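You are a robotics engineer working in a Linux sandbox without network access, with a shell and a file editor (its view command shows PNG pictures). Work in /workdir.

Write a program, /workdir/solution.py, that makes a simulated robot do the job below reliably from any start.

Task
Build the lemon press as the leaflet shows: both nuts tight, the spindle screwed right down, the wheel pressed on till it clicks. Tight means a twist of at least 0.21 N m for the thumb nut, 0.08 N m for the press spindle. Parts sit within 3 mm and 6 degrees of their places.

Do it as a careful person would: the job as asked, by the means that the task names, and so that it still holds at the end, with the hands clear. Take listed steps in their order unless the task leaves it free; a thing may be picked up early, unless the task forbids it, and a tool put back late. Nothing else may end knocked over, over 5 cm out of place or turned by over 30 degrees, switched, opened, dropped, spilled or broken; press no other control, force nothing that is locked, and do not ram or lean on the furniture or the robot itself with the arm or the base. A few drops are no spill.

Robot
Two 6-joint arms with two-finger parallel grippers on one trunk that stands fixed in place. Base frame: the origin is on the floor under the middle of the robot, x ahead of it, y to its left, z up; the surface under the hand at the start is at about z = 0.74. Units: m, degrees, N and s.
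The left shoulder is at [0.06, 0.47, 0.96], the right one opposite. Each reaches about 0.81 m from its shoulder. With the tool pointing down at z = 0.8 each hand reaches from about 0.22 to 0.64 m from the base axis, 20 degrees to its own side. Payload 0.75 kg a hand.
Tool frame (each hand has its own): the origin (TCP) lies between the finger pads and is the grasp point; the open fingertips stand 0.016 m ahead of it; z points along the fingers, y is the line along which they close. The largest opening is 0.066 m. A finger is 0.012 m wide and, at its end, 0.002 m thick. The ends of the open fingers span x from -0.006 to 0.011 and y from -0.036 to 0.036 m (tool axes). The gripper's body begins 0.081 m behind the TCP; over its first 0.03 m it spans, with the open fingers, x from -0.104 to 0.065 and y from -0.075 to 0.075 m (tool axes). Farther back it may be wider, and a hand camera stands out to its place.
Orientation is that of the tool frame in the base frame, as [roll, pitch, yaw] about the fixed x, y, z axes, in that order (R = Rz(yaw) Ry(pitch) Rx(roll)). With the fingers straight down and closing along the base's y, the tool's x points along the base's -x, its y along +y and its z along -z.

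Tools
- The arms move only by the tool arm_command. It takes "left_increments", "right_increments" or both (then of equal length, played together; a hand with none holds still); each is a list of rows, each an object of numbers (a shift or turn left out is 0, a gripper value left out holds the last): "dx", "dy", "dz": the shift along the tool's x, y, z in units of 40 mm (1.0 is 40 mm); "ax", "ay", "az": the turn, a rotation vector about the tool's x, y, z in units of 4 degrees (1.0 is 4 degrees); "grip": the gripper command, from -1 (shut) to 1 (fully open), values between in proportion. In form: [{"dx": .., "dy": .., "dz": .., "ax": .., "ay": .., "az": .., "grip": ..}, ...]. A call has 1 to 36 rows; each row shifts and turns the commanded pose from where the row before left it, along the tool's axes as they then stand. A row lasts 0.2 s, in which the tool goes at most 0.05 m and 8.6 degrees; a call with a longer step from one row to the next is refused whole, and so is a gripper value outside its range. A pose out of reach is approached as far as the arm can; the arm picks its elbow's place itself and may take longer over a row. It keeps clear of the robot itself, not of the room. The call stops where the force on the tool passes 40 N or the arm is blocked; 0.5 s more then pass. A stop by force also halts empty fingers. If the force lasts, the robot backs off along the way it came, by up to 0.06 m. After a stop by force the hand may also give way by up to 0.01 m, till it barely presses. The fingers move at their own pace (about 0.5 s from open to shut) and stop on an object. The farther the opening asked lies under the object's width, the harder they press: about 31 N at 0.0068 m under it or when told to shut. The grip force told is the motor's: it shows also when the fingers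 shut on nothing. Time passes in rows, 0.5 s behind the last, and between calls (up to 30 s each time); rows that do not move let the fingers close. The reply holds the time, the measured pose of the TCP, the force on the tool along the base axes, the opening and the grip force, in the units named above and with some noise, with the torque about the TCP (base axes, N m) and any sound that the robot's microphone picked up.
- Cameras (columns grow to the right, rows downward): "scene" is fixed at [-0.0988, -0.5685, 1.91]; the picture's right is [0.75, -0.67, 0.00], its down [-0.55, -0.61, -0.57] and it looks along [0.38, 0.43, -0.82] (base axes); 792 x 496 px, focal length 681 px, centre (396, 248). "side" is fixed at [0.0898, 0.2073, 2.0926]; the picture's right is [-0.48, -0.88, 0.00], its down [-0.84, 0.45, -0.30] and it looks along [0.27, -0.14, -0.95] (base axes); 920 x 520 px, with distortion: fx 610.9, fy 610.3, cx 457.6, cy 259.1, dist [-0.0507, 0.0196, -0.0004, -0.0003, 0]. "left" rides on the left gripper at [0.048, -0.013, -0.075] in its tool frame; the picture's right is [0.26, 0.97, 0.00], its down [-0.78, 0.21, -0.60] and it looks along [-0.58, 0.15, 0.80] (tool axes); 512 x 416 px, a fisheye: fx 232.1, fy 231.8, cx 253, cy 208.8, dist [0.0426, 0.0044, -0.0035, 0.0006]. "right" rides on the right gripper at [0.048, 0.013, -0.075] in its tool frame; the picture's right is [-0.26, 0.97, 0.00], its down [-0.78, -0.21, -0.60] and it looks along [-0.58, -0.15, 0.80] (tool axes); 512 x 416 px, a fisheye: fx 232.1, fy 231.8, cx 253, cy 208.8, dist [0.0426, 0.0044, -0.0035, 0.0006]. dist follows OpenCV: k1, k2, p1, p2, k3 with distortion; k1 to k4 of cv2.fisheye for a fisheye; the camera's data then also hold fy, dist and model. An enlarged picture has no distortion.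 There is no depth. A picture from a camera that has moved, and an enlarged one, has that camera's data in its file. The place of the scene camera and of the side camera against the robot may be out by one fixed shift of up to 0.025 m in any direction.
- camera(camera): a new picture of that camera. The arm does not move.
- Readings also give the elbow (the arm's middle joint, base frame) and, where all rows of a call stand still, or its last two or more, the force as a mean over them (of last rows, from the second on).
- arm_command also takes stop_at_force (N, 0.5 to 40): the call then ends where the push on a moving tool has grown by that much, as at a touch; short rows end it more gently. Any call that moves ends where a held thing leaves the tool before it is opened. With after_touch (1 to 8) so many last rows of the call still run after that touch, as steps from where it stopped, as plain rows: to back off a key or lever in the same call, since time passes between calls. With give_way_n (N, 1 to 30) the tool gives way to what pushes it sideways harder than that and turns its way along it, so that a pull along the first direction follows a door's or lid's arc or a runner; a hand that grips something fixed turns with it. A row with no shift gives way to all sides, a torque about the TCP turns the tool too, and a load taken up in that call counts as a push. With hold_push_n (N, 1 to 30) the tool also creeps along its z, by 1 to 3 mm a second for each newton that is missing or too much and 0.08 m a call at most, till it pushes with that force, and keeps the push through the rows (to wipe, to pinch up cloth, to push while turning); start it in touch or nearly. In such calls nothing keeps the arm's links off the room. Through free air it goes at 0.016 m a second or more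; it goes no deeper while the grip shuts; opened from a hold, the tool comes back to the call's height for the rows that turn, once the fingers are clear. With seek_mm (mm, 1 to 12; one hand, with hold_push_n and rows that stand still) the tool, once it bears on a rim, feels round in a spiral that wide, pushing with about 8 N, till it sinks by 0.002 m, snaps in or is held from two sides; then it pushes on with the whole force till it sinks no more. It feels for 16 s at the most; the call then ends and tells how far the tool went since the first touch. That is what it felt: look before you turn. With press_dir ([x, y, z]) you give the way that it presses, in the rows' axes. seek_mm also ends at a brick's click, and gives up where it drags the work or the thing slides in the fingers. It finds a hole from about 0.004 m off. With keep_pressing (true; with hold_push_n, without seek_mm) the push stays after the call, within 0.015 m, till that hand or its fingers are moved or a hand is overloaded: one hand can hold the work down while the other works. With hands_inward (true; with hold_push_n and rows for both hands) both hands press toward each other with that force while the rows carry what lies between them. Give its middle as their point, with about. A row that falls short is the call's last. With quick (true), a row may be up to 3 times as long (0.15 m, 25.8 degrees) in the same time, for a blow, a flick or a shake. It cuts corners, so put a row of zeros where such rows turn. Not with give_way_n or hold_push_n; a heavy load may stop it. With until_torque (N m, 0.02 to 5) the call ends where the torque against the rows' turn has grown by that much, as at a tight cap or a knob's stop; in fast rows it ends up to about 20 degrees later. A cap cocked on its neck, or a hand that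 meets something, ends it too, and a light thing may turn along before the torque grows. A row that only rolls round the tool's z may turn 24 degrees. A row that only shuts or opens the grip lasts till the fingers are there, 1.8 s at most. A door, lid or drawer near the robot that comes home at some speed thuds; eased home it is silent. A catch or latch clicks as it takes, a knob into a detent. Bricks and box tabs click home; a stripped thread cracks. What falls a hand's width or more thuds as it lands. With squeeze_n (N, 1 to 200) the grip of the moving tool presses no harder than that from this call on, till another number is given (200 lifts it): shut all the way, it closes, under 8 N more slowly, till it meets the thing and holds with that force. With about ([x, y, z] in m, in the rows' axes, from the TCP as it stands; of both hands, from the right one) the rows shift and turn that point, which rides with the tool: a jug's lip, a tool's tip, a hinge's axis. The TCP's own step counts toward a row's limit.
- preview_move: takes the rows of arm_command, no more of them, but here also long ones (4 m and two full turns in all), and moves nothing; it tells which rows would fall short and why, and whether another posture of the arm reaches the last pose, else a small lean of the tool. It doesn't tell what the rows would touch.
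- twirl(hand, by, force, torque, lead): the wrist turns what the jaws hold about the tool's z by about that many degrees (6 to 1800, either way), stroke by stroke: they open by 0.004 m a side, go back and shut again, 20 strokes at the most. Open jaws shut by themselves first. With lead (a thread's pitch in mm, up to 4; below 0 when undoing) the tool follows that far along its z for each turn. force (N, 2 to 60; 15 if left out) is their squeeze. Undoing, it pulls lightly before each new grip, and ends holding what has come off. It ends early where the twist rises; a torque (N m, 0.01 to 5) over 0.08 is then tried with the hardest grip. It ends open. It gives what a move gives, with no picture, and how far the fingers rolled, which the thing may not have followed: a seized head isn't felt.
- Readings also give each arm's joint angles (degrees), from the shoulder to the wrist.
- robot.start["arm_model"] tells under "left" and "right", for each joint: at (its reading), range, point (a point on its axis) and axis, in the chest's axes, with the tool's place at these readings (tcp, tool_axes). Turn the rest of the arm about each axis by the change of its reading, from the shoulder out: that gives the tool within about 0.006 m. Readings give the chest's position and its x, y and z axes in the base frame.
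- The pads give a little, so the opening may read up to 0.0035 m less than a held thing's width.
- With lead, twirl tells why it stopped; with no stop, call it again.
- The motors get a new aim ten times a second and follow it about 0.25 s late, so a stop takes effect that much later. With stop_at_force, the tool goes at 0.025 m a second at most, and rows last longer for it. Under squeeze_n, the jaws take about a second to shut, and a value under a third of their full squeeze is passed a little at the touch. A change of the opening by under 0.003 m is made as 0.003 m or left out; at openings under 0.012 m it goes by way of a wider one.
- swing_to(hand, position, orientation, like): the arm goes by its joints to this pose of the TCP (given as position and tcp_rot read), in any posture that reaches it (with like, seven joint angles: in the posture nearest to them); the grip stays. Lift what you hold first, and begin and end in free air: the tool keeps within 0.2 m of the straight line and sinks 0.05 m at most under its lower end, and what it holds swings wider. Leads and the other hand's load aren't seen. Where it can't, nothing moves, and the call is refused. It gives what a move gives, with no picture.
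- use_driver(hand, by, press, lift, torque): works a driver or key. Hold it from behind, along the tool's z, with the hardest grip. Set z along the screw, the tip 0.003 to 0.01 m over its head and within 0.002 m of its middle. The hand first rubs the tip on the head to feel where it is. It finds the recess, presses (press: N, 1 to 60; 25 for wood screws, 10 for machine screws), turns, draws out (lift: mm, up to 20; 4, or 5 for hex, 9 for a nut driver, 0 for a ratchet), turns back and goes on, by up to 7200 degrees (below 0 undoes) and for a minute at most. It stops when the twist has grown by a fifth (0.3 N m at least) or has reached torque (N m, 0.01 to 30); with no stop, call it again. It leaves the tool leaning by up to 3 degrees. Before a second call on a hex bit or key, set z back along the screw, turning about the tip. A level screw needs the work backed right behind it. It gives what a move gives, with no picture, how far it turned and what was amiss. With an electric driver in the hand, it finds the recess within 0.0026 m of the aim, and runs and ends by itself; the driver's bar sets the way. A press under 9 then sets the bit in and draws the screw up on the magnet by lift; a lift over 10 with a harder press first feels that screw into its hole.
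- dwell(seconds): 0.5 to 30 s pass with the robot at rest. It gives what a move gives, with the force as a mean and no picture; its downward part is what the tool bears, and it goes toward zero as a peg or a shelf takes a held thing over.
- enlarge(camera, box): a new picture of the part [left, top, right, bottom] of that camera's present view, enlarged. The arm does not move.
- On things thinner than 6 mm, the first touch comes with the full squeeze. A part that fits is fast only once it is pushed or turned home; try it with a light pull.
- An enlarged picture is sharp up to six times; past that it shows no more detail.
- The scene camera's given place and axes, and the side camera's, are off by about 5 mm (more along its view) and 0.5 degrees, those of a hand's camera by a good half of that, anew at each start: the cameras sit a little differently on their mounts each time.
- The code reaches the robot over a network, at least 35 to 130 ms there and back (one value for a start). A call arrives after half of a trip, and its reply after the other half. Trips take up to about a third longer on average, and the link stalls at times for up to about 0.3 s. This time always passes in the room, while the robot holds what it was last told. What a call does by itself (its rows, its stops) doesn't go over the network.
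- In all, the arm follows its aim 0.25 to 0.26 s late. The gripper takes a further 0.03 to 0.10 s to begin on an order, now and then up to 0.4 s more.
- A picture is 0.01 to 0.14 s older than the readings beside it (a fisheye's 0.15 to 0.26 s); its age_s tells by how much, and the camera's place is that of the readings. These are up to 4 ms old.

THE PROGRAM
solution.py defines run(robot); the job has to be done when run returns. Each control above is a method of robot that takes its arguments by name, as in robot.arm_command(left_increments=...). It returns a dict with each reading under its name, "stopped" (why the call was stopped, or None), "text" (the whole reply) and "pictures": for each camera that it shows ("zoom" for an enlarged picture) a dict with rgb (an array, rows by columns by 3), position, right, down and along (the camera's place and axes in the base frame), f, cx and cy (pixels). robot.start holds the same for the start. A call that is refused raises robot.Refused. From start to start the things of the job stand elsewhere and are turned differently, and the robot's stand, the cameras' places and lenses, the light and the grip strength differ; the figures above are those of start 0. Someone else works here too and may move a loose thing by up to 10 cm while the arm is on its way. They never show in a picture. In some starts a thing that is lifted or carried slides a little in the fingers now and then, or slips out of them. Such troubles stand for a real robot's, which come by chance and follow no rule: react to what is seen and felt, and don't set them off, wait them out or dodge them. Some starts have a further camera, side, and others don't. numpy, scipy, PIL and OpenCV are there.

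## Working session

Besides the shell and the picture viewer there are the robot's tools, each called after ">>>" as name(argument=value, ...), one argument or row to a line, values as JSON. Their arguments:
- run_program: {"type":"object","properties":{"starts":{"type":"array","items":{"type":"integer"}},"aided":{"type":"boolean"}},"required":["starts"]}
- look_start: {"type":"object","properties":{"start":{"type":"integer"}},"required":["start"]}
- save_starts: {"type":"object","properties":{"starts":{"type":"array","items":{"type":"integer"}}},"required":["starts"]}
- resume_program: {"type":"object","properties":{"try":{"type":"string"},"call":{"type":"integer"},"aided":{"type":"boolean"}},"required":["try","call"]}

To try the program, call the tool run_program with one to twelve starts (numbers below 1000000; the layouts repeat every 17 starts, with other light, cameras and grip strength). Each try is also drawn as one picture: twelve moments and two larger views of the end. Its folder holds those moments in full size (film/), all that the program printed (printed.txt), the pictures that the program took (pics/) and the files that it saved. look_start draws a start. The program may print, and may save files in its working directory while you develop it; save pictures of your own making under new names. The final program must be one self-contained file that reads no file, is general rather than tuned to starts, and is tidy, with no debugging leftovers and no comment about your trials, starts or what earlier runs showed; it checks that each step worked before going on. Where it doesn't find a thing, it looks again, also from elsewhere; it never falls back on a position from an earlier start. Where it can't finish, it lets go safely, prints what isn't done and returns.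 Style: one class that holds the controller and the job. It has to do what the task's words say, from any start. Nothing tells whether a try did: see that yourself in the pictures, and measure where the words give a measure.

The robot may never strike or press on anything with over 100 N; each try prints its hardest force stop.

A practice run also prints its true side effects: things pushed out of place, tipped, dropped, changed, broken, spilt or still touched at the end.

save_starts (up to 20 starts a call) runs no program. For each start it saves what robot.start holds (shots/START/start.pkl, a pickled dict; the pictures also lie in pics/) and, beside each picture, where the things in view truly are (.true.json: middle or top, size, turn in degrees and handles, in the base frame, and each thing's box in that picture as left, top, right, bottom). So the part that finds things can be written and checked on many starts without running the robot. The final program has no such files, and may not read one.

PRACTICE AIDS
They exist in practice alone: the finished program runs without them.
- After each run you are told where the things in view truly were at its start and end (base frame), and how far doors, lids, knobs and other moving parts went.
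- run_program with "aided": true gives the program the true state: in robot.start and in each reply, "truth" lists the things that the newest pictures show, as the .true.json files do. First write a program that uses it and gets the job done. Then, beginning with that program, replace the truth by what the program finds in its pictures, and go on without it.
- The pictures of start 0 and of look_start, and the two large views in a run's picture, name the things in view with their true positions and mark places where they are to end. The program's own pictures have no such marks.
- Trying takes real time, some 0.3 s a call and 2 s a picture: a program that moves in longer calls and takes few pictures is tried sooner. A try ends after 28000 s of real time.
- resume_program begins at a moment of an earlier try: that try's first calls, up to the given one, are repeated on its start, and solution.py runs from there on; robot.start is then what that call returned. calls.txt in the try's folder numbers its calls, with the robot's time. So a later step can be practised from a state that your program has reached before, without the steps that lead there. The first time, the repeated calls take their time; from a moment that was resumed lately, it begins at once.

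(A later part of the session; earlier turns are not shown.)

```bash
cd /workdir && wc -l src/*.py *.py
```

```text
   148 src/10_geometry.py
   297 src/20_shapes.py
    44 src/25_grasps.py
   152 src/30_belief.py
   195 src/40_vision.py
   162 src/45_find.py
   114 src/50_motion.py
   181 src/55_plan.py
   201 src/60_handling.py
   209 src/70_job.py
    33 an.py
     5 build.py
     2 cfg.py
  1703 core.py
    15 dev0.py
    61 dev1.py
   177 dims.py
    28 exp1.py
    18 exp2.py
    37 exp3.py
    20 exp4.py
    18 exp5.py
    73 explib.py
    24 kin.py
    34 mock.py
    14 mont.py
    33 off.py
    10 plot.py
   885 solution.py
    14 t1.py
    14 t10.py
    16 t11.py
    21 t12.py
    38 t13.py
    20 t14.py
    28 t15.py
    22 t16.py
    12 t17.py
    20 t18.py
    14 t19.py
    28 t2.py
    19 t20.py
    11 t21.py
    13 t22.py
    19 t23.py
    23 t3.py
    12 t4.py
    14 t5.py
    21 t6.py
    17 t7.py
    47 t8.py
    29 t9.py
    14 top.py
  5379 total
```

```bash
cd /workdir && cat src/10_geometry.py src/20_shapes.py src/25_grasps.py src/30_belief.py
```

```text
"""Builds the lemon press with two arms.

Lengths are in millimetres and angles in degrees. A pose is a 4 x 4 matrix; a twist is a shift followed by a
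rotation vector. The poses of all things and the arms' calibration form one Kalman filter, which is fed by
fitting the edges of each thing's shape to the cameras' pictures.
"""
import itertools
from types import SimpleNamespace as Record

import cv2
import numpy as np
from scipy.ndimage import binary_erosion
from scipy.spatial import ConvexHull, cKDTree
from scipy.spatial.transform import Rotation

TABLE = 740.0
RADIAN = np.pi / 180
UP = np.array([0.0, 0.0, 1.0])


# ---------------------------------------------------------------------------------------------------- geometry

def shift(x=0.0, y=0.0, z=0.0):
    pose = np.eye(4)
    pose[:3, 3] = x, y, z
    return pose


def turn(axis, angle):
    i, j = {"x": (1, 2), "y": (2, 0), "z": (0, 1)}[axis]
    pose = np.eye(4)
    pose[i, i] = pose[j, j] = np.cos(angle * RADIAN)
    pose[j, i] = np.sin(angle * RADIAN)
    pose[i, j] = -pose[j, i]
    return pose


def on_table(x, y, yaw=0.0):
    return shift(x, y, TABLE) @ turn("z", yaw)


def yaw_of(pose):
    return np.arctan2(pose[1, 0], pose[0, 0]) / RADIAN


def angle_between(a, b):
    return np.arctan2(length(np.cross(a, b)), np.dot(a, b)) / RADIAN


def length(vectors):
    return np.linalg.norm(vectors, axis=-1)


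def unit(vectors):
    return vectors / (length(vectors)[..., None] + 1e-12)


def spread_out(points, count):
    """The indices of that many points which lie far from each other."""
    picks, distance = [0], length(points - points[0])
    while len(picks) < min(count, len(points)):
        picks.append(int(distance.argmax()))
        distance = np.minimum(distance, length(points - points[picks[-1]]))
    return picks


def place_points(pose, points):
    return points @ pose[:3, :3].T + pose[:3, 3]


def invert(pose):
    inverse = np.eye(4)
    inverse[:3, :3] = pose[:3, :3].T
    inverse[:3, 3] = -pose[:3, 3] @ pose[:3, :3]
    return inverse


def pose_of(twist):
    pose = shift(*twist[:3])
    pose[:3, :3] = cv2.Rodrigues(np.asarray(twist[3:], float) * RADIAN)[0]
    return pose


def twist_between(start, end):
    step = invert(start) @ end
    return np.r_[step[:3, 3], Rotation.from_matrix(step[:3, :3]).as_rotvec() / RADIAN]


def adjoint(pose):
    """The matrix that carries a twist from the pose's own axes to the axes in which the pose is given."""
    matrix = np.zeros((6, 6))
    matrix[:3, :3] = matrix[3:, 3:] = pose[:3, :3]
    matrix[:3, 3:] = np.cross(pose[:3, 3], pose[:3, :3].T).T * RADIAN
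    return matrix


# -------------------------------------------------------------------------------------------------- kinematics

SHOULDER = {"left": np.array([60.0, 470.0, 960.0]), "right": np.array([60.0, -470.0, 960.0])}
JOINT_SIGNS = {"left": np.array([-1, 1, 1, -1, 1, -1]), "right": np.ones(6)}
JOINT_AXES = "zyyxyx"
LOWEST_JOINTS, HIGHEST_JOINTS = np.array([-160, -90, 23, -140, 14, -168]), np.array([160, 67, 165, 140, 121, 168])
ELBOW_OFFSET, UPPER_ARM, FOREARM, WRIST_TO_TOOL = 59.55, 300.0, 300.0, 200.3
LINKS = [np.eye(4), np.eye(4), shift(ELBOW_OFFSET, 0, UPPER_ARM) @ turn("y", -90), shift(FOREARM), np.eye(4), np.eye(4)]
FLANGE = shift(WRIST_TO_TOOL) @ turn("y", 90)


def link_poses(side, joints):
    """The poses of the six links, from the waist outward, and last that of the tool."""
    poses = [shift(*SHOULDER[side])]
    for link, axis, angle in zip(LINKS, JOINT_AXES, joints * JOINT_SIGNS[side]):
        poses.append(poses[-1] @ link @ turn(axis, angle))
    return poses[1:] + [poses[-1] @ FLANGE]


def tool_pose(side, joints):
    return link_poses(side, joints)[-1]


def joint_twists(side, joints):
    """The twist in the base frame for one degree of each joint, as columns."""
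    poses = link_poses(side, joints)
    axes = np.array([pose[:3, "xyz".index(axis)] for pose, axis in zip(poses, JOINT_AXES)]) * JOINT_SIGNS[side][:, None]
    return np.vstack([np.cross([pose[:3, 3] for pose in poses[:6]], axes).T * RADIAN, axes.T])


def solve_joints(side, pose):
    """The joint angles with the elbow up for a pose of the tool, or None if it is out of reach."""
    wrist = pose[:3, 3] - WRIST_TO_TOOL * pose[:3, 2] - SHOULDER[side]
    upper, crook = np.hypot(ELBOW_OFFSET, UPPER_ARM), np.arctan2(ELBOW_OFFSET, UPPER_ARM)
    cosine = (wrist @ wrist - upper ** 2 - FOREARM ** 2) / (2 * upper * FOREARM)
    if abs(cosine) > 1:
        return None
    bend = np.arccos(cosine)
    rise = np.arctan2(wrist[2], np.hypot(*wrist[:2])) + np.arctan2(FOREARM * np.sin(bend), upper + FOREARM * cosine)
    waist, shoulder, elbow = np.array([np.arctan2(wrist[1], wrist[0]), np.pi / 2 - crook - rise, bend + crook]) / RADIAN
    hand = (turn("z", waist) @ turn("y", shoulder + elbow - 90)).T @ pose @ turn("y", -90)
    wrist_angles = np.arctan2([hand[1, 0], np.hypot(hand[1, 0], hand[2, 0]), hand[0, 1]],
                              [-hand[2, 0], hand[0, 0], hand[0, 2]])
    return np.r_[waist, shoulder, elbow, wrist_angles / RADIAN] * JOINT_SIGNS[side]


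def leaning(side, point, tilt=0.0, twist=0.0):
    """A tool pose whose fingers point down and, by the tilt, away from the shoulder."""
    outward = np.asarray(point) - SHOULDER[side]
    return shift(*point) @ turn("z", np.arctan2(outward[1], outward[0]) / RADIAN) @ turn("y", 180 - tilt) @ turn("z", twist)


# ------------------------------------------------------------------------------------------------------ shapes
# A shape has sharp edges (points with tangents), upright cylinders whose outline depends on the view, convex
# solids that hide what lies behind them, and a skin of coloured surface points.

PLATE_TOP, ROD_OFFSET, ROD_TOP = 11.8, 93.0, 137.0
PAN_FLOOR, BOSS_TOP, POCKET_RADIUS = 3.0, 15.0, 40.1
STAVE_LENGTH, TUBE_LENGTH, BEAM_HEIGHT, NUT_HEIGHT, HOOP_HEIGHT, RAM_HEIGHT = 64.0, 92.0, 20.0, 12.0, 15.0, 68.0
THREAD_LENGTH, COLLAR_HEIGHT, STUB_TOP, WHEEL_HEIGHT = 46.0, 14.0, 26.0, 25.0
TIP_X, TIP_Z, FINGER_SLOPE, WIDEST = 3.5, 15.1, 0.104, 66.0
MOST_FACES = 18


def new_shape():
    return Record(points=[], tangents=[], cylinders=[], solids=[])


def circle(radius, centre=(0, 0), corners=72):
    angles = (np.arange(corners) + 0.5) * 2 * np.pi / corners
    return np.c_[np.cos(angles), np.sin(angles)] * radius + centre


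def rectangle(half_x, half_y, centre=(0, 0), rounding=0.0, corners=24):
    arcs = circle(1.0, corners=corners if rounding else 4)
    return np.sign(arcs) * [half_x - rounding, half_y - rounding] + arcs * rounding + centre


def turned(outline, angle):
    return np.asarray(outline, float) @ turn("z", angle)[:2, :2].T


def at_height(outline, z):
    return np.c_[outline, np.full(len(outline), z)]


def add_edge(shape, corners, spacing):
    """Samples a chain of straight lines evenly."""
    corners = np.asarray(corners, float)
    steps = np.diff(corners, axis=0)
    along = np.r_[0, np.cumsum(length(steps))]
    count = max(1, round(along[-1] / spacing))
    marks = (np.arange(count) + 0.5) * along[-1] / count
    piece = np.searchsorted(along, marks) - 1
    shape.tangents.append(unit(steps[piece]))
    shape.points.append(corners[piece] + unit(steps[piece]) * (marks - along[piece])[:, None])


def add_rim(shape, outline, z, spacing):
    add_edge(shape, at_height(np.vstack([outline, outline[:1]]), z), spacing)


def add_uprights(shape, outline, bottom, top, spacing):
    for x, y in outline:
        add_edge(shape, [(x, y, bottom), (x, y, top)], spacing)


def add_prism(shape, outline, bottom, top, colour):
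    shape.solids.append((np.vstack([at_height(outline, bottom), at_height(outline, top)]), colour))


def add_cylinder(shape, radius, bottom, top, colour, centre=(0, 0), spacing=None):
    add_prism(shape, circle(radius, centre, 16), bottom, top, colour)
    if spacing:
        for z in np.arange(bottom + spacing / 2, top, spacing):
            shape.cylinders.append((*centre, z, radius))


def add_ring(shape, inner, outer, bottom, top, colour, pieces=16):
    inside, outside = circle(inner / np.cos(np.pi / pieces), corners=pieces), circle(outer, corners=pieces)
    for k in range(pieces):
        add_prism(shape, [inside[k - 1], outside[k - 1], outside[k], inside[k]], bottom, top, colour)


def depth_in(planes, points):
    """How far each point lies inside each solid (points by solids); negative outside."""
    heights = points @ planes[..., :3].reshape(-1, 3).T + planes[..., 3].ravel()
    return -heights.reshape(len(points), *planes.shape[:2]).max(axis=2)


def finish(shape, spacing=4.0):
    """Turns the lists into arrays, the solids into their faces' planes, and samples the skin."""
    shape.points, shape.tangents = (np.vstack(rows + [np.zeros((0, 3))]) for rows in (shape.points, shape.tangents))
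    shape.cylinders = np.reshape(shape.cylinders, (-1, 4))
    planes, skin, colours = [], [], []
    for corners, colour in shape.solids:
        hull = ConvexHull(corners)
        faces = np.unique(hull.equations.round(4) + 0.0, axis=0)
        planes.append(np.resize(faces, (MOST_FACES, 4)))
        for face in faces:
            flat = corners[np.abs(corners @ face[:3] + face[3]) < 0.05]
            middle = flat.mean(axis=0)
            axes = np.linalg.svd(flat - middle)[2][:2]
            reach = np.abs((flat - middle) @ axes.T).max(axis=0)
            ticks = [((np.arange(n) + 0.5) / n * 2 - 1) * r for r, n in zip(reach, np.ceil(2 * reach / spacing))]
            grid = middle + np.array(list(itertools.product(*ticks))) @ axes
            grid = grid[depth_in(faces[None], grid)[:, 0] > -0.1]
            skin.append(np.c_[grid, np.tile(face[:3], (len(grid), 1))])
            colours += [colour] * len(grid)
    shape.planes, skin = np.array(planes), np.vstack(skin)
    outer = depth_in(shape.planes, skin[:, :3] + 0.3 * skin[:, 3:]).max(axis=1) < 0
    shape.skin, shape.normals, shape.colours = skin[outer, :3], skin[outer, 3:], np.array(colours)[outer]
    shape.corners = np.vstack([corners for corners, _ in shape.solids])
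    shape.middle = (shape.corners.min(axis=0) + shape.corners.max(axis=0)) / 2
    shape.half = shape.corners.max(axis=0) - shape.middle
    shape.radius = length(shape.corners - shape.middle).max()
    return shape


def base_shape():
    shape = new_shape()
    add_rim(shape, rectangle(114.5, 82.5, rounding=11.6), 11.5, 8)
    add_rim(shape, rectangle(115, 83, rounding=12), 1.0, 12)
    add_prism(shape, rectangle(115, 83, rounding=12, corners=12), 0, 11.5, "green")
    for peg in np.vstack([rectangle(45, 74.5), rectangle(74.5, 45)]):
        add_cylinder(shape, 3.8, 11.5, 16.5, "green", peg, 2.5)
        add_rim(shape, circle(3.8, peg), 12, 4)
    for x in (-ROD_OFFSET, ROD_OFFSET):
        add_cylinder(shape, 3.95, 11.5, ROD_TOP - 1, "steel", (x, 0), 5)
        add_rim(shape, circle(3, (x, 0)), ROD_TOP, 2)
    return finish(shape)


def pan_shape():
    shape = new_shape()
    add_rim(shape, rectangle(69.7, 69.7, rounding=9.7), 19.5, 7)
    add_rim(shape, rectangle(70, 70, rounding=10), 0.7, 10)
    add_rim(shape, rectangle(67.7, 67.7, rounding=7.7), 19.5, 10)
    add_prism(shape, rectangle(70, 70, rounding=10, corners=12), 0, PAN_FLOOR, "cream")
    add_cylinder(shape, 35, 0, BOSS_TOP, "cream")
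    for angle in range(0, 360, 90):
        add_prism(shape, turned(rectangle(1.2, 63, (68.8, 0)), angle), 0, 19.7, "cream")
    add_prism(shape, rectangle(11.9, 13, (0, -83)), 0, PAN_FLOOR, "cream")
    for side in (-1, 1):
        add_prism(shape, rectangle(1.25, 13, (side * 10.65, -83)), 0, 15, "cream")
        add_edge(shape, [(side * 11.9, -72, 15), (side * 11.9, -96, 15)], 4)
    add_edge(shape, [(-11.9, -72, 0.3), (-11.9, -96, 0.3), (11.9, -96, 0.3), (11.9, -72, 0.3)], 4)
    for angle in range(90, 450, 36):
        wall = turned(rectangle(1.2, 7.8, (46.4, 0)), angle)
        wedge = np.vstack([turned([(35.3, 9.6), (44.7, 9.6)], angle), turned([(44.7, -9.6), (35.3, -9.6)], angle + 36)])
        for outline in (wall, wedge):
            add_prism(shape, outline, 0, BOSS_TOP, "cream")
            add_rim(shape, outline, BOSS_TOP, 4)
        add_edge(shape, at_height(turned([(35, -7.5), (35, 7.5)], angle), BOSS_TOP), 4)
    return finish(shape)


def rack_shape():
    shape = new_shape()
    outline = rectangle(90, 45)
    add_rim(shape, outline, 19, 6)
    add_rim(shape, outline, 0, 8)
    add_uprights(shape, outline, 1, 18, 6)
    add_prism(shape, outline, 0, 19, "brown")
    for slot in RACK_SLOTS:
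        add_rim(shape, rectangle(10.25, 5.9, slot[:2, 3]), 19, 8)
    return finish(shape)


def stave_shape():
    shape = new_shape()
    add_uprights(shape, rectangle(8.8, 4.3), 3, STAVE_LENGTH - 3, 4)
    for z, end in ((2.3, 0.0), (STAVE_LENGTH - 2.3, STAVE_LENGTH)):
        add_rim(shape, rectangle(8.9, 4.4), z, 2)
        add_rim(shape, rectangle(7.5, 3.0), end, 2)
    shape.solids.append((np.vstack([at_height(rectangle(8.8, 4.3), z) for z in (2.3, STAVE_LENGTH - 2.3)]
                                   + [at_height(rectangle(7.5, 3.0), z) for z in (0, STAVE_LENGTH)]), "wood"))
    return finish(shape, 3)


def hoop_shape():
    shape = new_shape()
    for radius, z in ((49.2, HOOP_HEIGHT), (37.3, HOOP_HEIGHT), (37.3, 12), (49.3, 0), (46.7, 0)):
        add_rim(shape, circle(radius), z, 5)
    add_ring(shape, 37.3, 49.3, 12, HOOP_HEIGHT, "steel", 24)
    add_ring(shape, 46.7, 49.3, 0, 12, "steel", 24)
    return finish(shape)


def ram_shape():
    shape = new_shape()
    add_rim(shape, circle(33.8), 13, 4)
    add_rim(shape, circle(34), 0.5, 4)
    add_rim(shape, circle(13.8), RAM_HEIGHT, 3)
    add_cylinder(shape, 34, 0, 13, "wood", spacing=4)
    add_cylinder(shape, 14, 13, RAM_HEIGHT - 3, "wood", spacing=4)
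    add_cylinder(shape, 14, RAM_HEIGHT - 3, RAM_HEIGHT, "steel")
    return finish(shape)


def stand_shape():
    shape = new_shape()
    for outline, top in ((rectangle(52.5, 30, (5, 0)), 6), (rectangle(22.5, 30, (80, 0)), 24)):
        add_rim(shape, outline, top, 5)
        add_prism(shape, outline, 0, top, "brown")
    add_rim(shape, rectangle(75, 30, (27.5, 0)), 0, 6)
    add_rim(shape, circle(7.5, (80, 0)), 24, 3)
    return finish(shape)


def tube_shape():
    shape = new_shape()
    add_cylinder(shape, 9, 0, TUBE_LENGTH, "steel", spacing=4)
    for radius, z in itertools.product((9, 4.4), (0, TUBE_LENGTH)):
        add_rim(shape, circle(radius), z, 2)
    return finish(shape)


def beam_shape():
    shape = new_shape()
    outline = rectangle(108, 15)
    add_prism(shape, outline, 0, BEAM_HEIGHT, "green")
    add_uprights(shape, outline, 1, BEAM_HEIGHT - 1, 4)
    for z in (0, BEAM_HEIGHT):
        add_rim(shape, outline, z, 4)
        for x, radius in ((-ROD_OFFSET, 4.6), (0, 6.6), (ROD_OFFSET, 4.6)):
            add_rim(shape, circle(radius, (x, 0)), z, 2)
    return finish(shape)


def nut_shape():
    shape = new_shape()
    add_cylinder(shape, 14.9, 1, NUT_HEIGHT - 1, "brass", spacing=2.5)
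    add_cylinder(shape, 14, 0, NUT_HEIGHT, "brass")
    for z, rim in ((0, 1), (NUT_HEIGHT, NUT_HEIGHT - 1)):
        add_rim(shape, circle(4.3), z, 1.5)
        add_rim(shape, circle(14.7), rim, 2.5)
    return finish(shape)


def spindle_shape():
    """Its origin lies under the collar, its z points to the stub."""
    shape = new_shape()
    add_cylinder(shape, 14, 0, COLLAR_HEIGHT, "brass", spacing=2)
    add_cylinder(shape, 5, COLLAR_HEIGHT, STUB_TOP, "steel", spacing=2)
    add_cylinder(shape, 5.7, 3 - THREAD_LENGTH, 0, "steel", spacing=2)
    add_cylinder(shape, 3.5, -THREAD_LENGTH, 0, "steel")
    for radius, z in ((13.8, 0.3), (13.8, COLLAR_HEIGHT - 0.3), (4.8, STUB_TOP - 0.2), (3.5, -THREAD_LENGTH)):
        add_rim(shape, circle(radius), z, 2)
    return finish(shape, 3)


def wheel_shape():
    shape = new_shape()
    add_cylinder(shape, 12, 0, WHEEL_HEIGHT, "red", spacing=2.5)
    add_rim(shape, circle(11.6), WHEEL_HEIGHT - 0.4, 2)
    add_ring(shape, 33.6, 41.4, 0.8, 9.2, "red")
    for radius, z in itertools.product((33.8, 41.2), (1, 9)):
        add_rim(shape, circle(radius), z, 4)
    return finish(shape)


def finger_shape(side):
    """A finger on the tool's positive or negative y, with the jaws shut."""
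    def inner(x, z):
        return x, side * FINGER_SLOPE * (TIP_Z - z), z

    def outer(x, z):
        return x, side * min(1.6 + 0.455 * (TIP_Z - z), 27), z

    shape = new_shape()
    blade = [(-1.45, TIP_Z), (8.5, TIP_Z), (18.6, -36), (-19.9, -36)]
    knuckle = [(18.6, -36), (28, -45), (29, -53), (22, -62), (-22, -62), (-27, -55), (-19.9, -36)]
    for outline in (blade, knuckle, rectangle(20, 7, (0, -68))):
        shape.solids.append((np.array([face(x, z) for x, z in outline for face in (inner, outer)]), "dark"))
    add_edge(shape, [outer(16.4, -25), outer(8.5, TIP_Z)], 1.5)
    add_edge(shape, [inner(*blade[3]), inner(*blade[0]), inner(*blade[1])], 1.5)
    return finish(shape)


def palm_shape(side):
    """The rail, the motor, the hand camera and the bracket behind the fingers."""
    shape = new_shape()
    for outline, front, back in ((rectangle(20, 75), -74, -101), (rectangle(32, 27, (-9, 0)), -89, -215),
                                 (rectangle(23, 13, (43, 13 * side)), -68, -93),
                                 (rectangle(40, 23, (-78, 0)), -95, -143)):
        add_prism(shape, outline, back, front, "dark")
    return finish(shape, 8)


RACK_SLOTS = [shift(34 * k, y, 5) for y in (-26, 26) for k in range(-2, 3)]
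STAND_SLOTS = [shift(x, 0, 6) for x in (-27.5, 27.5)]

ROUND = ("hoop", "ram", "tube", "nut", "spindle", "wheel")

# The ways in which each thing can rest on the table, each with the turn after which it looks the same.
UPRIGHT = np.eye(4)
RESTINGS = {"base": [(turn("z", -180), 180)], "pan": [(UPRIGHT, 360)], "rack": [(UPRIGHT, 180)], "stand": [(UPRIGHT, 360)],
            "hoop": [(UPRIGHT, 0)], "ram": [(UPRIGHT, 0)], "nut": [(UPRIGHT, 0)], "wheel": [(UPRIGHT, 0)],
            "beam": [(UPRIGHT, 180)], "spindle": [(shift(z=13.8) @ turn("y", 80.5), 360)],
            "stave": [(UPRIGHT, 180)], "tube": [(UPRIGHT, 0)]}

# Mean and spread of log(red / green), log(blue / green) and log(green), each less that of the table.
COLOURS = {"table": ((0, 0, -0.05), (0.04, 0.04, 0.3)), "green": ((-0.17, -0.29, -0.45), (0.13, 0.08, 0.35)),
           "brown": ((0.42, -0.2, -0.85), (0.12, 0.09, 0.35)), "wood": ((0.46, -0.42, -0.4), (0.14, 0.11, 0.45)),
           "cream": ((0.2, -0.14, 0.25), (0.07, 0.08, 0.25)), "steel": ((0.12, -0.07, -0.15), (0.09, 0.07, 0.4)),
           "brass": ((0.33, -0.8, -0.05), (0.14, 0.3, 0.45)), "red": ((1.1, -0.17, -0.85), (0.28, 0.18, 0.45))}



# ------------------------------------------------------------------------------------------------------ grasps

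ALL_ROUND, LEANS = range(0, 360, 15), range(-45, 46, 15)


def pinches(point, azimuths, tilts, width, bite, gap=7.0, use="carry", cost=0.0):
    """Grasps of a point in a thing's axes. The jaws close across the azimuth, the fingers lean about that line
    by the tilt, and their tips reach past the point by the bite. A thing to be twirled lies on the tool's axis."""
    back = shift(0 if use == "twirl" else -3, 0, bite - TIP_Z)
    return [Record(pose=shift(*point) @ turn("z", azimuth) @ turn("y", 180 - tilt) @ back,
                   width=width, opening=width + 2 * gap, use=use, cost=cost) for azimuth in azimuths for tilt in tilts]


def wall_pinches(point, azimuths, tilts, width, bite, cost=0.0):
    """Grasps of a wall that runs round a thing's z, at a point turned by each azimuth."""
    return [grasp for azimuth in azimuths for grasp in
            pinches(place_points(turn("z", azimuth), np.array(point)), (azimuth, azimuth + 180), tilts, width, bite, cost=cost)]


GRASPS = {
    "base": [grasp for x in (-ROD_OFFSET, ROD_OFFSET) for grasp in pinches((x, 0, 58), ALL_ROUND, LEANS, 8, 11, 9)],
    "pan": (wall_pinches((0, 68.8, 12), (-90, 0, 90), LEANS, 2.5, 5)
            + [grasp for x in (-35, 35) for grasp in wall_pinches((x, 68.8, 12), (0, 90, 180, 270), LEANS, 2.5, 5, 1.0)]),
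    "stave": [grasp for z in (8, STAVE_LENGTH - 8) for grasp in
              pinches((0, 0, z), (0, 180), ALL_ROUND, 9, 7) + pinches((0, 0, z), (90, 270), ALL_ROUND, 18, 2.5, use="shift")],
    "hoop": wall_pinches((0, 43.3, HOOP_HEIGHT - 1.5), ALL_ROUND, (-15, 0, 15), 12, 5.5),
    "ram": pinches((0, 0, RAM_HEIGHT - 12), ALL_ROUND, ALL_ROUND, 28, 7, 6),
    "tube": [grasp for z in (12, TUBE_LENGTH - 12) for grasp in pinches((0, 0, z), ALL_ROUND, ALL_ROUND, 18, 7)],
    "beam": pinches((0, 0, 12), (0, 180), LEANS, 30, 6),
    "nut": pinches((0, 0, 6), ALL_ROUND, [0], 30, 3.5, use="twirl") + pinches((0, 0, 7.5), ALL_ROUND, LEANS, 30, 2, use="shift"),
    "spindle": (pinches((0, 0, 7), ALL_ROUND, [0], 28, 4.5, use="twirl")
                + pinches((0, 0, -17), ALL_ROUND, (75, 90, 105, -75, -90, -105), 12, 7, use="offer")
                + pinches((0, 0, 7), ALL_ROUND, ALL_ROUND, 28, 6, 6, use="shift")),
    "wheel": pinches((0, 0, 19), ALL_ROUND, LEANS, 24, 5.5),
}

# The poses, in a thing's own axes, in which it looks and serves the same.
SPINS = [turn("z", angle) for angle in ALL_ROUND]
HALF_TURNS = [turn("z", 0), turn("z", 180)]
ALIKE = {"pan": [UPRIGHT], "hoop": SPINS, "ram": SPINS, "beam": HALF_TURNS, "nut": SPINS, "spindle": SPINS, "wheel": SPINS,
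         "stave": HALF_TURNS + [pose @ shift(z=STAVE_LENGTH) @ turn("y", 180) for pose in HALF_TURNS],
         "tube": SPINS + [pose @ shift(z=TUBE_LENGTH) @ turn("y", 180) for pose in SPINS]}

# ---------------------------------------------------------------------------------------------- the controller

CAMERA_MOUNT = {"left": pose_of([48.2, -12.8, -74.7, -31.15, -24.0, 72.45]),
                "right": pose_of([48.2, 12.8, -74.7, -25.7, -33.35, 100.8])}
OFFSET_SPREAD = np.array([1.8, 0.8, 0.8, 4.0, 2.5, 2.5])
PLAY = np.array([0.06, 0.08, 0.08, 0.1, 0.12, 0.12])
FLAT = np.array([1, 1, 0, 0, 0, 1])
SLIP = np.array([0.5, 0.1, 0.5, 0.6, 0.8, 0.4])
BOTH = ("left", "right")
AWAY = shift(z=-5000)
PLATFORM = np.array([(x, y, z) for y in range(-620, 621, 10) for x, z in ((185, 800), (185, 820), (185, 840), (160, 840), (130, 840))], float)
STAND_OFF, HOVER, RELEASE = 40.0, 22.0, 5.0
PECKS = [(0, 0), (0, 0), (1.2, 0), (-0.6, 1), (-0.6, -1), (-2, 0), (1, 1.7), (1, -1.7)]
# Rounds of places (x, y, z, tilt) from which each hand looks at its half of the table.
STATIONS = [[(325, 380, 980, 0), (440, 400, 960, 28), (430, 170, 960, 28), (325, 90, 980, 0)],
            [(400, 500, 950, 10), (470, 300, 950, 38), (380, 250, 950, 8), (290, 200, 950, -6), (400, 60, 960, 15)]]


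class PressBuilder:
    class Trouble(Exception):
        """A step did not work out."""

    def __init__(self, robot):
        self.robot = robot
        self.covariance = np.zeros((0, 0))
        self.bodies = []
        self.clutter = PLATFORM
        self.shapes = {"base": base_shape(), "pan": pan_shape(), "rack": rack_shape(), "stave": stave_shape(),
                       "hoop": hoop_shape(), "ram": ram_shape(), "stand": stand_shape(), "tube": tube_shape(),
                       "beam": beam_shape(), "nut": nut_shape(), "spindle": spindle_shape(), "wheel": wheel_shape()}
        self.arms = {side: self.add_arm(side) for side in BOTH}
        (self.base, self.rack, self.pan, self.stand, self.beam, self.wheel, self.hoop, self.ram, *self.nuts, self.spindle) = (
            self.add_body(kind, None, AWAY, np.zeros(6)) for kind in "base rack pan stand beam wheel hoop ram nut nut spindle".split())
        self.staves = [self.add_body("stave", self.rack, slot, [0.6, 0.6, 0.2, 0.3, 0.3, 2]) for slot in RACK_SLOTS]
        self.tubes = [self.add_body("tube", self.stand, slot, [0.6, 0.6, 0.4, 0.3, 0.3, 0]) for slot in STAND_SLOTS]
        self.lost = None
        self.note(robot.start)

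    # ------------------------------------------------------------------------------------------------- belief

    def add_states(self, spread):
        first, count = len(self.covariance), len(spread)
        self.covariance = np.pad(self.covariance, (0, count))
        self.covariance[first:, first:] = np.diag(np.square(spread))
        return slice(first, first + count)

    def add_body(self, kind, parent, pose, spread, shape=None):
        """Adds a thing whose pose is given against its parent: another body, an arm, or None for the room."""
        body = Record(kind=kind, shape=shape or self.shapes.get(kind), parent=parent, pose=pose, rise=20.0,
                      states=self.add_states(spread))
        self.bodies.append(body)
        return body

    def add_arm(self, side):
        """An arm's foot and camera sit a little off, and its joints differ from their readings by offsets and play."""
        arm = Record(kind="arm", side=side, errors=np.zeros(12), joints=np.zeros(6), opening=WIDEST, held=None,
                     grasp=None, parked=False,
                     aim=None, aim_known=False, heading=np.zeros(6), trim=np.zeros((2, 6)), table_colour=None,
                     states=self.add_states(np.r_[OFFSET_SPREAD, PLAY]))
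        arm.parent = self.add_body("foot", None, shift(*SHOULDER[side]), [4, 4, 3, 0.4, 0.4, 0])
        arm.camera = self.add_body("camera", arm, CAMERA_MOUNT[side], [2.5, 2.5, 2.5, 0.6, 0.6, 0.6])
        arm.palm = self.add_body("palm", arm, np.eye(4), np.zeros(6), palm_shape(-1 if side == "left" else 1))
        arm.fingers = [self.add_body("finger", arm, np.eye(4), np.zeros(6), finger_shape(sign)) for sign in (-1, 1)]
        return arm

    @staticmethod
    def misplacement(arm):
        """The motion that takes an arm from where it is meant to stand to where it stands."""
        return arm.parent.pose @ shift(*-SHOULDER[arm.side])

    def pose_for(self, arm, joints):
        """Where the tool truly is when the joints read so."""
        return self.misplacement(arm) @ tool_pose(arm.side, joints + arm.errors[:6] + arm.errors[6:])

    def joints_for(self, arm, pose):
        """What the joints read when the tool truly is there; None if it is out of reach."""
        joints = solve_joints(arm.side, invert(self.misplacement(arm)) @ pose)
        return None if joints is None else joints - arm.errors[:6] - arm.errors[6:]

    def where(self, body):
        """The believed pose in the base frame; for an arm that of its tool."""
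        if body is None:
            return np.eye(4)
        return self.pose_for(body, body.joints) if body.kind == "arm" else self.where(body.parent) @ body.pose

    def sensitivity(self, body):
        """The body's twist in the base frame for a unit of each state."""
        matrix = np.zeros((6, len(self.covariance)))
        while body is not None:
            if body.kind == "arm":
                twists = joint_twists(body.side, body.joints + body.errors[:6])
                matrix[:, body.states] = np.tile(adjoint(self.misplacement(body)) @ twists, 2)
            else:
                matrix[:, body.states] = adjoint(self.where(body))
            body = body.parent
        return matrix

    def relative_sensitivity(self, body, other):
        """The same for the body's motion against another, in the body's own axes."""
        return adjoint(invert(self.where(body))) @ (self.sensitivity(body) - self.sensitivity(other))

    def correct(self, change):
        for arm in self.arms.values():
            arm.errors = arm.errors + change[arm.states]
        for body in self.bodies:
            if change[body.states].any():
                body.pose = body.pose @ pose_of(change[body.states])

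    def put(self, body, parent, pose, spread, kept=np.zeros(6)):
        """Gives a body a new parent and pose. Kept and spread, both in the parent's axes, tell which of its
        former errors stay with it and how large the new ones are."""
        axes = np.kron(np.eye(2), pose[:3, :3])
        former = self.relative_sensitivity(body, parent)
        change = np.eye(len(self.covariance))
        change[body.states] = axes.T @ np.diag(kept) @ axes @ former
        self.covariance = change @ self.covariance @ change.T
        body.parent, body.pose = parent, pose
        self.loosen(body, spread)

    def loosen(self, body, spread):
        """Adds doubt about a body's pose, in its parent's axes; a load turns about the fingertips."""
        pivot = shift(3, 0, 8) if body.parent is not None and body.parent.kind == "arm" else shift(*body.pose[:3, 3])
        axes = adjoint(invert(body.pose) @ pivot)
        axes[5] *= body.kind not in ROUND
        self.covariance[body.states, body.states] += axes @ np.diag(np.square(spread)) @ axes.T

    def note(self, reply):
        """Takes over the readings of a reply."""
        self.latest = Record(stances=[])
        for side, arm in self.arms.items():
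            pose = shift(*np.multiply(reply[side + "_position"], 1000))
            pose[:3, :3] = Rotation.from_euler("xyz", reply[side + "_tcp_rot"], degrees=True).as_matrix()
            joints = solve_joints(side, pose)
            if joints is None:
                joints = np.delete(reply[side + "_joint angles"], 2)
            if arm.aim is None or reply.get("stopped"):
                arm.aim, arm.aim_known = joints, False
            arm.opening, arm.grip_force = reply[side + "_grip_width"] * 1000, reply[side + "_grip_force"]
            self.latest.stances.append((joints, arm.opening))
        self.revisit(self.latest)
        return reply

    def set_joints(self, arm, joints):
        """What is known of the joints' play fades as they move."""
        kept = np.full(6, np.exp(-np.abs(joints - arm.joints).max() / 15))
        play = np.arange(6, 12) + arm.states.start
        arm.joints = joints
        arm.errors[6:] *= kept
        self.covariance[play] *= kept[:, None]
        self.covariance[:, play] *= kept
        self.covariance[play, play] += (1 - kept ** 2) * PLAY ** 2
```

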